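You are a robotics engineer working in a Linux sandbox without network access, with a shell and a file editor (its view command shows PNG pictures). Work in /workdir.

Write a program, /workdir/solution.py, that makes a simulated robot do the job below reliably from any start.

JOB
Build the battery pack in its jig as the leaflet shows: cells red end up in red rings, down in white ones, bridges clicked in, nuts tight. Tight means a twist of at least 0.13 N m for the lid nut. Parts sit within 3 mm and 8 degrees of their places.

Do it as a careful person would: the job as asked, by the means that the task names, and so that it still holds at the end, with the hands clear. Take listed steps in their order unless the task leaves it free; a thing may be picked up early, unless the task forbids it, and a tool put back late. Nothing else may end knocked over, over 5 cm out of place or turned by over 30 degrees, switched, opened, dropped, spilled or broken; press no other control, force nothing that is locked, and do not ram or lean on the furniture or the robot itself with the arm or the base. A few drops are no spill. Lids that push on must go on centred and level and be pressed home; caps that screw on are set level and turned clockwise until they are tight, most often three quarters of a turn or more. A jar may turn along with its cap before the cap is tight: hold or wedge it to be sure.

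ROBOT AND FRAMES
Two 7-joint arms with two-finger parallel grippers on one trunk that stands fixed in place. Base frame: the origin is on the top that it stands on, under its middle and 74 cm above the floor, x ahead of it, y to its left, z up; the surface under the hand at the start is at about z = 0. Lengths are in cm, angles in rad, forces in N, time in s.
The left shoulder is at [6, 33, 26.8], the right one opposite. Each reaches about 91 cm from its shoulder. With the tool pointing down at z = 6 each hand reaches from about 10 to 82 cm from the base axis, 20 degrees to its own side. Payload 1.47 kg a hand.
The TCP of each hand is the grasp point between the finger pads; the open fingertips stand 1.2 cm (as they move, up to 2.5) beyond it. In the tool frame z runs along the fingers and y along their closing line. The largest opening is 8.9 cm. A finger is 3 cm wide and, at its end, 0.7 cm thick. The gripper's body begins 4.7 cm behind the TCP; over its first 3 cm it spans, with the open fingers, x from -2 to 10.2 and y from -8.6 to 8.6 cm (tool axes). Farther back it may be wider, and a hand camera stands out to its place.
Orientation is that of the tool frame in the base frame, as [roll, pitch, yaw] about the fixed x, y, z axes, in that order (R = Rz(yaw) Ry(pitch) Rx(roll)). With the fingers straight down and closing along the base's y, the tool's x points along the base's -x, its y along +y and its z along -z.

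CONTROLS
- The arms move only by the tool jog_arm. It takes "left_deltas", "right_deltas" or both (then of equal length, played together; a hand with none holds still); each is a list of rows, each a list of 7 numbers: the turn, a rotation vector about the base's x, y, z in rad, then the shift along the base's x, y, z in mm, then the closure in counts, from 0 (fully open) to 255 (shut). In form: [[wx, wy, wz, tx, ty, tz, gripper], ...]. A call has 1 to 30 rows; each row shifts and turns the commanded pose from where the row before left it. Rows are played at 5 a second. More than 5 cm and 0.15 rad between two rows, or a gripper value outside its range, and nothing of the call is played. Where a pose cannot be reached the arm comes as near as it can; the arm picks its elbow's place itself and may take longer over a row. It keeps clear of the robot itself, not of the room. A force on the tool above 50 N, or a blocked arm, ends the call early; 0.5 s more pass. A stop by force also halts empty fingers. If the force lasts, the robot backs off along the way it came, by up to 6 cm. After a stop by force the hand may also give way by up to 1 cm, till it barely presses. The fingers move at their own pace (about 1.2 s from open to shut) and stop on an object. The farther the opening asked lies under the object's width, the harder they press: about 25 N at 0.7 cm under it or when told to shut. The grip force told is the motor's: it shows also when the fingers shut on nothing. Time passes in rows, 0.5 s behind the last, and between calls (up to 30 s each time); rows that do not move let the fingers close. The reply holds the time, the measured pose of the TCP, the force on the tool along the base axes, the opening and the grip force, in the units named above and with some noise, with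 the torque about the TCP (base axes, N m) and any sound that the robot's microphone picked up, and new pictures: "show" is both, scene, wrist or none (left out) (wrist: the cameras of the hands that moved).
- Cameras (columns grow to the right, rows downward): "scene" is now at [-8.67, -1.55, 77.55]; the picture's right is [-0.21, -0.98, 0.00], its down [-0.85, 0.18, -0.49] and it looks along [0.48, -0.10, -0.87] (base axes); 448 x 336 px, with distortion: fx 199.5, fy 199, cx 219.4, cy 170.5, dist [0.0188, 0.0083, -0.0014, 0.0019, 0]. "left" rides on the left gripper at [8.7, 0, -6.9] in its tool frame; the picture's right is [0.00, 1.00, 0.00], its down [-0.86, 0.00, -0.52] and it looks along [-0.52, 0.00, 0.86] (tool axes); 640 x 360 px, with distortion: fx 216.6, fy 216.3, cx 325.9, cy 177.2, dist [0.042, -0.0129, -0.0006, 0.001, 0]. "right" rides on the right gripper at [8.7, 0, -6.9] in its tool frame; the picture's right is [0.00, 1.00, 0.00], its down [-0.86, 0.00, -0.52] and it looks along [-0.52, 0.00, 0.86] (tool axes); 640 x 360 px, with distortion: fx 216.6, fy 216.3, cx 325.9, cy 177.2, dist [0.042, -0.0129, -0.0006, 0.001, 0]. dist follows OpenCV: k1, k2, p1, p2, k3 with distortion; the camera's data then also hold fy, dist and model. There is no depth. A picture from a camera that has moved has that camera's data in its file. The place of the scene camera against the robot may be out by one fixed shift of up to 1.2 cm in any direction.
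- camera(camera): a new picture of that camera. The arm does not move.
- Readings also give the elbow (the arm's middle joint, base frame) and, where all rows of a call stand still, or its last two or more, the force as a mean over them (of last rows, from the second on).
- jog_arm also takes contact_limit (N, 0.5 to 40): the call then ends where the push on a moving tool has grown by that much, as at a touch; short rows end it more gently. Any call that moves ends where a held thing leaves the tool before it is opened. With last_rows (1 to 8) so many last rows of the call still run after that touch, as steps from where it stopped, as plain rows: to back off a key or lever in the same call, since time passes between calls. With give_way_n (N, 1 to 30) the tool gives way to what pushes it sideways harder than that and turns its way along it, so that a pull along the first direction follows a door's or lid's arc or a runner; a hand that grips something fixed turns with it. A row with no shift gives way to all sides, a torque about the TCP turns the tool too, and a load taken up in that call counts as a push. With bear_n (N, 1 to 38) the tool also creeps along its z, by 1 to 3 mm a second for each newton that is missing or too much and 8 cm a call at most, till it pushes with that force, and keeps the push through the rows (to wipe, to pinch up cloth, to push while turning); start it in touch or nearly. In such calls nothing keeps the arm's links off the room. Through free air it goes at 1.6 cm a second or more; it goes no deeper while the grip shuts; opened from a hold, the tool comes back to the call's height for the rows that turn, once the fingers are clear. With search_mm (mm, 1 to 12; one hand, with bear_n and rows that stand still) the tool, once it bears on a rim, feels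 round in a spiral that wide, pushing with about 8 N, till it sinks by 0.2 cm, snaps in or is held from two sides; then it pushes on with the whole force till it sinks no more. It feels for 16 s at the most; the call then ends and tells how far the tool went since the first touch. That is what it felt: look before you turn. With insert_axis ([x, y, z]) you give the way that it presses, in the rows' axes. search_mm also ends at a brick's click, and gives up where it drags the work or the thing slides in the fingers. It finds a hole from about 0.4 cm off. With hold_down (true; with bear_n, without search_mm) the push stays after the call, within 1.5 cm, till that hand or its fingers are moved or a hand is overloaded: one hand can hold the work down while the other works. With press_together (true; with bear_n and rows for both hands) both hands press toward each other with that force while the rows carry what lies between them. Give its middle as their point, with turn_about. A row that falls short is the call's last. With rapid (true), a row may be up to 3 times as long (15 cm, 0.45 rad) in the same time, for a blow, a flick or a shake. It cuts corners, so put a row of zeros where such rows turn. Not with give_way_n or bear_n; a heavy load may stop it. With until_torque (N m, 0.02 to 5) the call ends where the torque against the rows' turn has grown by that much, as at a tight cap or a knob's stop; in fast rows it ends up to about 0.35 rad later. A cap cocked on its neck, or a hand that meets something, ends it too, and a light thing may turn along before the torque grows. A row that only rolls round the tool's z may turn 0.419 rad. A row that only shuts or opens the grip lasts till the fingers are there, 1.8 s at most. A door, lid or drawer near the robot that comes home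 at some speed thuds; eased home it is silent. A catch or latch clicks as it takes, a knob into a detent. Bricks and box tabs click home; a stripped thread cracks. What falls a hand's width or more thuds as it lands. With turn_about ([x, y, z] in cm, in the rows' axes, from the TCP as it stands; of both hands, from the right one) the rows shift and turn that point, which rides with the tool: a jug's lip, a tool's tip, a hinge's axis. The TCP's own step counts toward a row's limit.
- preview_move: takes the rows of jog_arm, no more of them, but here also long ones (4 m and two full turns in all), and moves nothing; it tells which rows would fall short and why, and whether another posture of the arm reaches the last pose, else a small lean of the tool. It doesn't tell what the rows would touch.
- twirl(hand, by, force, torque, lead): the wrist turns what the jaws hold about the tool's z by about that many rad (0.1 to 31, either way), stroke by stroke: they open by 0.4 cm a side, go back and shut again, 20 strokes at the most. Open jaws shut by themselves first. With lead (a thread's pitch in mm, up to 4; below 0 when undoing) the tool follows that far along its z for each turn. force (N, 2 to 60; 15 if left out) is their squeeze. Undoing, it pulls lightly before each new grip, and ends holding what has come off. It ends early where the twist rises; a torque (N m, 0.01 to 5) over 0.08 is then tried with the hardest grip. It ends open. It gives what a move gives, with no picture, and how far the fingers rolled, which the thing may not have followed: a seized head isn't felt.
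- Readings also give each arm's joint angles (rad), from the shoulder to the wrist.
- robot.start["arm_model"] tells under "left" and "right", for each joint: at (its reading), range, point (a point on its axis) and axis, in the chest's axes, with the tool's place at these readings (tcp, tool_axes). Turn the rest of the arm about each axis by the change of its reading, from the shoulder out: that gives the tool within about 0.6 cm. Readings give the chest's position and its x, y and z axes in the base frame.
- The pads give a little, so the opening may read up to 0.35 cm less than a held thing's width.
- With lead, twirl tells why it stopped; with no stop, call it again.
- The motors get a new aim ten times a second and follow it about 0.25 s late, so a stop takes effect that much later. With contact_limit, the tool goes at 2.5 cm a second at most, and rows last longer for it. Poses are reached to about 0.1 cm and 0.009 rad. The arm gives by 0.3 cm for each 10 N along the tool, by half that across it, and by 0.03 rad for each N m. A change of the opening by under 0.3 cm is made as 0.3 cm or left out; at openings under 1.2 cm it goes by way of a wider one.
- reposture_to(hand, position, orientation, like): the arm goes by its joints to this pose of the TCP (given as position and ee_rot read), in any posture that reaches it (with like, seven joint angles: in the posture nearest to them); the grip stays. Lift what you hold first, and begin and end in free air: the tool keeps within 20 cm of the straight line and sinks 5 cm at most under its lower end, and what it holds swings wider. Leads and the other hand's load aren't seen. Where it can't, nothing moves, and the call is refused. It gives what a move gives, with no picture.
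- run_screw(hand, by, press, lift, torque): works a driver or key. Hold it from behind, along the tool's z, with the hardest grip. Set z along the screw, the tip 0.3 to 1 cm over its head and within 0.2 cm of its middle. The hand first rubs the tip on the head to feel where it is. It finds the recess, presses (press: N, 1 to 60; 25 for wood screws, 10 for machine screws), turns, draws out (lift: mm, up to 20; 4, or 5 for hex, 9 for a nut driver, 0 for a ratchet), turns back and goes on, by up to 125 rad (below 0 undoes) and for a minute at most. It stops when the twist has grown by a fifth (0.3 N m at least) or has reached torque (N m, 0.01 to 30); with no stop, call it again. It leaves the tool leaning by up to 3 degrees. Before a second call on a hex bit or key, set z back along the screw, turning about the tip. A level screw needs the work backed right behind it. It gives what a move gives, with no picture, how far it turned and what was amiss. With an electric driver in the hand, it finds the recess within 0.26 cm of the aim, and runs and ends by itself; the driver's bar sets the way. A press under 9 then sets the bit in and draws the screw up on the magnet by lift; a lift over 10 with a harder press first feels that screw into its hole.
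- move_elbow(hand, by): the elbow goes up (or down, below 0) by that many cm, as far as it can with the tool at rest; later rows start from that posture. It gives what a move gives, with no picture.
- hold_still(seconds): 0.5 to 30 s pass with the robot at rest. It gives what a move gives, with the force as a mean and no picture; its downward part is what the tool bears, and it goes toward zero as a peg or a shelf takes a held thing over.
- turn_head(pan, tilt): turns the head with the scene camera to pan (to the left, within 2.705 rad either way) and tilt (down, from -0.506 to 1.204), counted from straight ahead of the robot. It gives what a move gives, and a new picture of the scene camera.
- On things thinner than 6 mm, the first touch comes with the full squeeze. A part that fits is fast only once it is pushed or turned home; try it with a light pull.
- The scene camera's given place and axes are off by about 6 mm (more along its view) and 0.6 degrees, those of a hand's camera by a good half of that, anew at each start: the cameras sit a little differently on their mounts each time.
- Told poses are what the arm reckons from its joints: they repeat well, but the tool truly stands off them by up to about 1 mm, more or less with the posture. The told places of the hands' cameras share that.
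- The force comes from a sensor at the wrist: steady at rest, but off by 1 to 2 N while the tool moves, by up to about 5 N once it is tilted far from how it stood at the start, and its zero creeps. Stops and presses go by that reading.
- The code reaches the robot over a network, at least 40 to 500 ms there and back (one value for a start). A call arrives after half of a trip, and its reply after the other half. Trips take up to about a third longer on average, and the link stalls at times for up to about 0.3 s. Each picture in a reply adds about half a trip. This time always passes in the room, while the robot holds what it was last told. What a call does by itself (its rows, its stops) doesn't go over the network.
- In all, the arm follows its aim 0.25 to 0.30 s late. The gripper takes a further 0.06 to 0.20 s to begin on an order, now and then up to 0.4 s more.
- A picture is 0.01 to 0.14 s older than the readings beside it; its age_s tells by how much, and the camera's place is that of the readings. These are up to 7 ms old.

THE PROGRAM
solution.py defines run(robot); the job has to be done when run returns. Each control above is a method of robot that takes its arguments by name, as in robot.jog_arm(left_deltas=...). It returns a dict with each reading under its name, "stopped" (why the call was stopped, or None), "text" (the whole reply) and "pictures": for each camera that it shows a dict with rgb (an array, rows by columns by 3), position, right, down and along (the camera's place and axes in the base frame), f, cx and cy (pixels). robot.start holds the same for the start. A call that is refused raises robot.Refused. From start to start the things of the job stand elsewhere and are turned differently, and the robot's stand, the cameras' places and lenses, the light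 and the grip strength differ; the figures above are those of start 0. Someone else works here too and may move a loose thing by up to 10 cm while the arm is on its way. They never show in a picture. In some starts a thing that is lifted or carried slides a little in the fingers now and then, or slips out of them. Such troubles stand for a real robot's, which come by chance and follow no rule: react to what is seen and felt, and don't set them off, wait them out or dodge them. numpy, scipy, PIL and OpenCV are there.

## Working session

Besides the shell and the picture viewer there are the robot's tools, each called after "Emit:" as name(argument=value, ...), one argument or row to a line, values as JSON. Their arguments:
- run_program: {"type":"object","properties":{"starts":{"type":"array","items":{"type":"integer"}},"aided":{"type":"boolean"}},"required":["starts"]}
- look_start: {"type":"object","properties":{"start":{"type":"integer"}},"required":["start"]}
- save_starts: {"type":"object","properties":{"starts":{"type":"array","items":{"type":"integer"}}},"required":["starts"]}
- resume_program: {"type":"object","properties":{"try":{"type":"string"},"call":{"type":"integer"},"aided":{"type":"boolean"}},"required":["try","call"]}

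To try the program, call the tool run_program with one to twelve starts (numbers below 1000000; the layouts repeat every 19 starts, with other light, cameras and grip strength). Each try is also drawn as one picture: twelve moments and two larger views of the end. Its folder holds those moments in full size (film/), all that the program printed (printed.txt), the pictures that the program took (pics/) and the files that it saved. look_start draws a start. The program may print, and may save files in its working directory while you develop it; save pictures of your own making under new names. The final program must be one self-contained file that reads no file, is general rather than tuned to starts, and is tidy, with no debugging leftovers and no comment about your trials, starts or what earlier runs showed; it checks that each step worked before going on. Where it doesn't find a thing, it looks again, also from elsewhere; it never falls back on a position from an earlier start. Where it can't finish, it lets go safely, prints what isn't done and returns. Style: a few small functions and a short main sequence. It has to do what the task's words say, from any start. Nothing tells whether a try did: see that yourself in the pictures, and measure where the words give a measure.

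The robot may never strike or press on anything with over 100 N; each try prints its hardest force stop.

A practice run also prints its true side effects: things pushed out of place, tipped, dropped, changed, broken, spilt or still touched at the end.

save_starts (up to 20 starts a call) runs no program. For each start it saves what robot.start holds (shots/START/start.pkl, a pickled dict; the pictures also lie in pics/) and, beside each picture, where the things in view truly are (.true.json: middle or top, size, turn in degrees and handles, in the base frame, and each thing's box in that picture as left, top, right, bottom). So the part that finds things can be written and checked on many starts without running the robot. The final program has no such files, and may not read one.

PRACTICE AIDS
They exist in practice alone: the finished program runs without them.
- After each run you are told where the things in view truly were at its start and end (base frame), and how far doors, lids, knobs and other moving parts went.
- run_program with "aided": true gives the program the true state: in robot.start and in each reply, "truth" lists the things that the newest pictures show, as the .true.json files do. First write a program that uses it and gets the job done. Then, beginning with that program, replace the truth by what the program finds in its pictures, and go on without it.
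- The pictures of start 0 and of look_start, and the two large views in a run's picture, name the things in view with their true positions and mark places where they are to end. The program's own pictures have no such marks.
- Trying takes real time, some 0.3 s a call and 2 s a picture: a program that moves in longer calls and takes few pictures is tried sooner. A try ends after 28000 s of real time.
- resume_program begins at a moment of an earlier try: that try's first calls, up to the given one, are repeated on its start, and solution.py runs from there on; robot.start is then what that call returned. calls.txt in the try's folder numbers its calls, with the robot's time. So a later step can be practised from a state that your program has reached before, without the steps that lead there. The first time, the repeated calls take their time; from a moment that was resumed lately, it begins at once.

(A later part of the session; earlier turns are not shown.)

```bash
cd /workdir && cat off.py kin.py xlib.py mos.py; cat t5.py
```

```text
from lib import *
import pickle
np.set_printoptions(precision=3,suppress=True,linewidth=200)
def draw(items,out,cols=4,sc=3,half=70):
    """items: list of (view,[(shape,frame)],label)"""
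    ims=[]
    for view,bodies,label in items:
        c=view.project(apply(bodies[0][1],bodies[0][0].middle)); 
        cs=view.project(apply(bodies[0][1],list(itertools.product(*zip(bodies[0][0].low,bodies[0][0].high)))))
        h=float(np.clip(abs(cs-c).max()*1.15,22,170)); S=half*sc/h
        M=np.array([[-S,0,half*sc+S*c[0]],[0,-S,half*sc+S*c[1]]])
        im=cv2.warpAffine(np.clip(view.rgb[:,:,::-1],0,255).astype('u1'),M,(2*half*sc,2*half*sc),flags=cv2.INTER_CUBIC)
        for shape,frame in bodies:
            for p in visible_edges(shape,view,frame)[1]:
                q=M@np.r_[p,1]; cv2.circle(im,(int(q[0]*16),int(q[1]*16)),12,(0,255,0),-1,cv2.LINE_AA,4)
        cv2.putText(im,str(label),(3,14),0,.5,(0,255,255),1); ims.append(im)
    while len(ims)%cols: ims.append(np.zeros_like(ims[0]))
    cv2.imwrite(out,np.vstack([np.hstack(ims[i:i+cols]) for i in range(0,len(ims),cols)]))
def load(run): return pickle.load(open(f'runs/{run}/shots.pkl','rb'))
def grey_of(view,L):
    g=np.mgrid[-11:11.1:1,-29:29.1:1].reshape(2,-1).T; P=np.c_[g+L,np.full(len(g),.8)]; ok=view.sees(P)
    view.grey=np.ones(3)
    view.grey=np.median(view.colour_at(view.project(P[ok])),0) if ok.sum()>30 else np.full(3,138.)
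def tool_of(shot,side=None):
    side=side or shot['cam']; st=shot['st']
    return pose(Rotation.from_euler('xyz',st[side+'_ee_rot']).as_matrix(),st[side+'_position'])
def mkview(shot,x,L):
    v=View(shot['pic'],pose(rot(x[3:6]),x[:3])); v.hand=[(gripper(shot['st'][shot['cam']+'_gripper_width']),tool_of(shot))]; grey_of(v,L); return v
def dims_report(shape,obs,reach=2):
    """obs: list of (views,frame). Jointly re-fit poses and per-solid dims (linear), print corrections."""
    nS=len(shape.solids); rows=[];rhs=[];w=[];col={}
    for k,(views,frame) in enumerate(obs):
        for v in views:
            P,found,n,merit=match_edges(shape,v,frame,reach)
            if not len(P): continue
            eye=apply(inv(frame),v.camera[:3,3]); AP,AT,own=shape.rims(eye)
            j=[int(np.argmin(norm(AP-p))) for p in P]; own=own[j]; T=AT[j]
            px=v.project(apply(frame,P)); J=np.stack([((v.project(apply(frame,P+1e-3*e))-px)*n).sum(1)/1e-3 for e in np.eye(3)],1)
            for p,t,o,Jr,r,m in zip(P,T,own,J,((found-px)*n).sum(1),merit):
                a=np.zeros(nS*6+6*len(obs)); d=shape.dims[o]; s=np.sign(p[:2]-d[:2]); rad=d[4]==d[2]==d[3]
                a[o*6:o*6+2]=Jr[:2]
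                if rad: a[o*6+2]=Jr[:2]@unit(p[:2]-d[:2])
                else: a[o*6+2:o*6+4]=Jr[:2]*s
                if abs(t[2])<.5: a[o*6+(5 if abs(p[2]-d[6])<1e-6 else 4)]=Jr[2]
                a[nS*6+6*k:nS*6+6*k+6]=np.r_[Jr,np.cross(p,Jr)]
                rows.append(a);rhs.append(r);w.append(m)
            for cs,sg in zip(visible_edges(shape,v,frame)[3:],(-1,1)):
                c=v.colour_at(found+sg*2.2*n)
                for name in set(cs): col.setdefault(name,[]).append(c[cs==name])
    A=np.array(rows);b=np.array(rhs);w=np.array(w);x=np.zeros(A.shape[1]); pr=np.r_[np.tile([.1,.1,.3,.3,.3,.3],nS),np.tile([.3,.3,.02,.003,.003,.02],len(obs))]
    for sc in (1,.7,.5,.5):
        ww=w/(1+((A@x-b)/sc)**2)**2; H=A.T@(ww[:,None]*A)+np.diag(pr**-2.)*.1; x=np.linalg.solve(H,A.T@(ww*b))
    sd=np.sqrt(np.diag(np.linalg.inv(H))*.1)
    for o,s in enumerate(shape.solids):
        d=shape.dims[o][[0,1,2,3,5,6]]+x[o*6:o*6+6]
        print('  ',s[0].ljust(7),' '.join(f'{v:6.2f}' if e<.06 else '   -  ' for v,e in zip(d,sd[o*6:o*6+6])))
    print('   rms',np.median(abs(A@x-b)).round(2),{str(k):np.median(np.vstack(c),0).round(2).tolist() for k,c in col.items() if k!='unknown'})
import numpy as np, pickle
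from scipy.spatial.transform import Rotation as Rot
np.set_printoptions(suppress=True, precision=2, linewidth=200)
DOWN = np.diag([-1.0, 1.0, -1.0])
def rot(v): return Rot.from_rotvec(v).as_matrix()
def Rz(a): return rot([0,0,a])
def Ry(a): return rot([0,a,0])
def Rx(a): return rot([a,0,0])
class Kin:
    def __init__(s, st, side):
        m=st['arm_model'][side]; s.m=m
        s.at=np.array(m['at']); s.lim=np.array(m['range']); s.pt=np.array(m['point'])+st['chest position']; s.ax=np.array(m['axis'])
        s.ax/=np.linalg.norm(s.ax,axis=1)[:,None]
        s.tcp=np.array(m['tcp'])+st['chest position']; s.R0=np.array(m['tool_axes']).T
    def fk(s,q):
        R=np.eye(3);t=np.zeros(3);P=[];A=[]
        Rs=Rot.from_rotvec(s.ax*(q-s.at)[:,None]).as_matrix()
        for i in range(7):
            P.append(R@s.pt[i]+t);A.append(R@s.ax[i])
            t=t+R@(s.pt[i]-Rs[i]@s.pt[i]);R=R@Rs[i]
        return R@s.tcp+t,R@s.R0,np.array(P),np.array(A)
    def ik(s,p,R,q,w3=0.3):
        q=np.array(q,float)
        for it in range(80):
            pp,RR,P,A=s.fk(q)
            e=np.r_[(p-pp)/30,Rot.from_matrix(R@RR.T).as_rotvec()]
            J=np.vstack([np.cross(A,pp-P).T/30,A.T])
            Ji=J.T@np.linalg.inv(J@J.T+1e-4*np.eye(6))
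            z=np.zeros(7);z[2]=-q[2]*w3
            dq=Ji@e+(np.eye(7)-Ji@J)@z
            dq*=min(1,0.3/max(1e-9,abs(dq).max()))
            q=np.clip(q+dq,s.lim[:,0]+.03,s.lim[:,1]-.03)
        return q,np.linalg.norm(e[:3])*30,np.linalg.norm(e[3:])
if __name__=='__main__':
    st=pickle.load(open('shots/0/start.pkl','rb'))
    for side in ('left','right'):
        K=Kin(st,side); p,R,P,A=K.fk(np.zeros(7)); print(side,p,R,P,A,sep='\n')
    for tgt in ([30,-5,10],[30,-5,3],[20,-33,3],[24,-37,3],[8.8,-13.7,3],[1.3,-20.4,3],[1.3,-20.4,20],[6.9,-20.1,3],[15,-20,3],[45,-35,3],[40,20,3]):
        az=np.arctan2(tgt[1]+33,tgt[0]-6)
        q,a,b=K.ik(np.array(tgt),Rz(az-2)@DOWN,[az,-.3,0,2.1,0,1.3,-1.1]); print(tgt,q,round(a,2),round(b,2),K.fk(q)[2][[3,4]].ravel())

def seeds_ik(K,p,R,qnow,n=40):
    rng=np.random.default_rng(0); sh=K.pt[0]; sg=K.ax[0,2]
    az=np.arctan2(p[1]-sh[1],p[0]-sh[0])*sg; best=None
    for k in range(n):
        q0=np.array([az+rng.uniform(-1,1),rng.uniform(-.6,.6),rng.uniform(-1,1),2.6,rng.uniform(-3,3),0,rng.uniform(-3,3)]); q0[5]=np.cos(q0[4])*.6
        q,a,b=K.ik(np.array(p,float),R,q0,0)
        if a>.05 or b>.01: continue
        m=np.minimum(q-K.lim[:,0],K.lim[:,1]-q); P=K.fk(q)[2]
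        c=np.sum(np.exp(-m*np.array([5,5,5,10,5,5,5])))*5+0.1*abs(q[4])+0.1*abs(q[2])+max(0,-5-P[3,0])*.3+(56-P[3,2])*.03+0.03*np.abs(q-qnow).sum()
        if best is None or c<best[0]: best=(c,q)
    return best[1]
def track(K,q,p,R,n=6):
    p0,R0=K.fk(q)[:2]; w=Rot.from_matrix(R@R0.T).as_rotvec()
    for t in np.linspace(0,1,n+1)[1:]: q=K.ik(p0+(np.array(p)-p0)*t,rot(w*t)@R0,q,0)[0]
    return q
import numpy as np, os, sys, time, pickle
from scipy.spatial.transform import Rotation as Rot
np.set_printoptions(suppress=True, precision=3, linewidth=200)
DOWN = np.diag([-1.0, 1.0, -1.0])
def Rz(a): return Rot.from_euler('z', a).as_matrix()
def Ry(a): return Rot.from_euler('y', a).as_matrix()
def Rx(a): return Rot.from_euler('x', a).as_matrix()
SHOTS=[]
class Arm:
    def __init__(s, robot, side, st):
        s.r, s.side, s.st = robot, side, st
        s.g = 0
    @property
    def p(s): return np.array(s.st[0][s.side + '_position'])
    @property
    def R(s): return Rot.from_euler('xyz', s.st[0][s.side + '_ee_rot']).as_matrix()
    @property
    def F(s): return np.array(s.st[0][s.side + '_ft_force'])
    @property
    def M(s): return np.array(s.st[0][s.side + '_moment'])
    @property
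    def w(s): return s.st[0][s.side + '_gripper_width']
    @property
    def q(s): return np.array(s.st[0][s.side + '_joint angles'])
    def rows(s, rows, **kw):
        o = s.r.jog_arm(**{s.side + '_deltas': [[float(v) for v in r] for r in rows]}, **kw)
        s.st[0] = o
        return o
    def go(s, p, R=None, v=40, quiet=False, **kw):
        if R is None: R=s.R
        d = (np.array(p) - s.p) * 10
        w = Rot.from_matrix(R @ s.R.T).as_rotvec()
        n = int(max(1, np.ceil(np.linalg.norm(d) / v), np.ceil(np.linalg.norm(w) / 0.13)))
        rows = [list(w / n) + list(d / n) + [s.g]] * n
        while rows:
            o = s.rows(rows[:30], **kw); rows=rows[30:]
            if o['stopped']: break
        if not quiet or o['stopped']: print(s.side, 'go', np.round(p, 2), '->', s.p, 'rerr', Rot.from_matrix(R @ s.R.T).as_rotvec(), 'F',s.F,'w',s.w, o['stopped'], o['clock'])
        return o
    def grip(s, g):
        s.g=g
        o=s.rows([[0]*6+[g]]*2)
        return o
    def snap(s, tag='', cam=None):
        cam=cam or s.side
        o=s.r.camera(camera=cam)
        SHOTS.append(dict(tag=tag,cam=cam,pic=o['pictures'][cam],st={k:v for k,v in s.st[0].items() if k not in('pictures','text')},truth=o.get('truth')))
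        import cv2
        cv2.imwrite(f's{len(SHOTS)-1:02d}_{tag}.png',o['pictures'][cam]['rgb'][:,:,::-1])
        pickle.dump(SHOTS,open('shots.pkl','wb'))
        return o
    def look(s, target, R, dist, tag=''):
        cam = np.array(target) - R @ np.array([-0.52, 0, 0.854]) * dist
        s.go(cam - R @ np.array([8.7, 0, -6.9]), R, quiet=True)
        s.rows([[0]*6+[s.g]])
        return s.snap(tag)
def extra(o):
    return [l for l in o['text'].split('\n') if not l.startswith(('left_','right_','chest','head','clock'))]
#!/usr/bin/env python3
"""mos.py out cols scale [crop=x0,y0,x1,y1] [rot] files..."""
import sys,cv2,numpy as np,os
out,cols,sc=sys.argv[1],int(sys.argv[2]),float(sys.argv[3])
a=sys.argv[4:];crop=None;rot=False
if a[0].startswith('crop='): crop=[int(v) for v in a[0][5:].split(',')];a=a[1:]
if a[0]=='rot': rot=True;a=a[1:]
ims=[]
for f in a:
    c=crop
    if '@' in f: f,c=f.split('@');c=[int(v) for v in c.split(',')]
    im=cv2.imread(f)
    if c: im=im[c[1]:c[3],c[0]:c[2]]
    if rot: im=im[::-1,::-1]
    im=cv2.resize(im,None,fx=sc,fy=sc,interpolation=cv2.INTER_CUBIC if sc>=1 else cv2.INTER_AREA)
    cv2.putText(im,os.path.basename(f)[:-4],(3,12),0,0.45,(0,255,255),1)
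    ims.append(im)
h=max(i.shape[0] for i in ims);w=max(i.shape[1] for i in ims)
ims=[np.pad(i,((0,h-i.shape[0]),(0,w-i.shape[1]),(0,0))) for i in ims]
while len(ims)%cols: ims.append(np.zeros_like(ims[0]))
cv2.imwrite(out,np.vstack([np.hstack(ims[i:i+cols]) for i in range(0,len(ims),cols)]))
from off import *
import time
S=load('004_start4'); M=pickle.load(open('m4.pkl','rb')); L=np.array([28.5,5.5])
V=[mkview(s,M[s['cam']],L) for s in S]
Q=rot(-Z*np.pi/2); items=[]
def do(name,shape,starts,spread=(1,1,.1,.01,.01,.2)):
    obs=[];print(name)
    for idx,fr in starts:
        vs=[V[i] for i in idx]; t=time.time(); f,sup=fit(shape,vs,fr,spread,(6,4,3,2,2)); obs.append((vs,f))
        print('  pose',f[:3,3],rotvec(f[:3,:3]@fr[:3,:3].T),round(sup,2),np.round(colouring(shape,vs,f),2),round(time.time()-t,2))
    dims_report(shape,obs); return obs
Lf,Rt=list(range(8)),list(range(8,15))
for nm,sh,st in (('lower',lower_holder([1,0,1,0,1,0]),[(Lf,pose(Q,[28.5,5.5,.7])),(Rt,pose(Q,[28.5,5.5,.8]))]),
  ('upper',UPPER,[(Lf,pose(Q,[35.7,23.5,.7])),(Rt,pose(Q,[35.7,23.5,.8]))]),
  ('lid',LID,[(Lf,pose(Q,[36.5,-11.5,.7])),(Rt+[17,23],pose(Q,[36.5,-11.5,.8]))]),
  ('board',BOARD,[(Lf,pose(Q,[29.3,-11.5,1.7])),(Rt+[17],pose(Q,[29.3,-11.5,1.8]))]),
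  ('nut',NUT,[(Lf,pose(Q,[34.9,8.4,.7])),(Rt+[29],pose(Q,[34.8,-.7,.8]))]),
  ('bridge',BRIDGE,[(Lf,pose(Q,[19.6,2.9,.7])),(Rt,pose(Q,[19.6,2.9,.8]))]),
  ('cell',CELL,[(Lf,pose(Q,[22.3,22.5,.7])),(Rt,pose(rot(X*np.pi),[22.3,18,7.3]))])):
    o=do(nm,sh,st); vs,f=o[0 if nm in('upper','cell') else 1]; items.append((vs[-1 if nm in('lid','board','nut') else 0],[(sh,f)],nm))
draw(items,'v/a.png')
```

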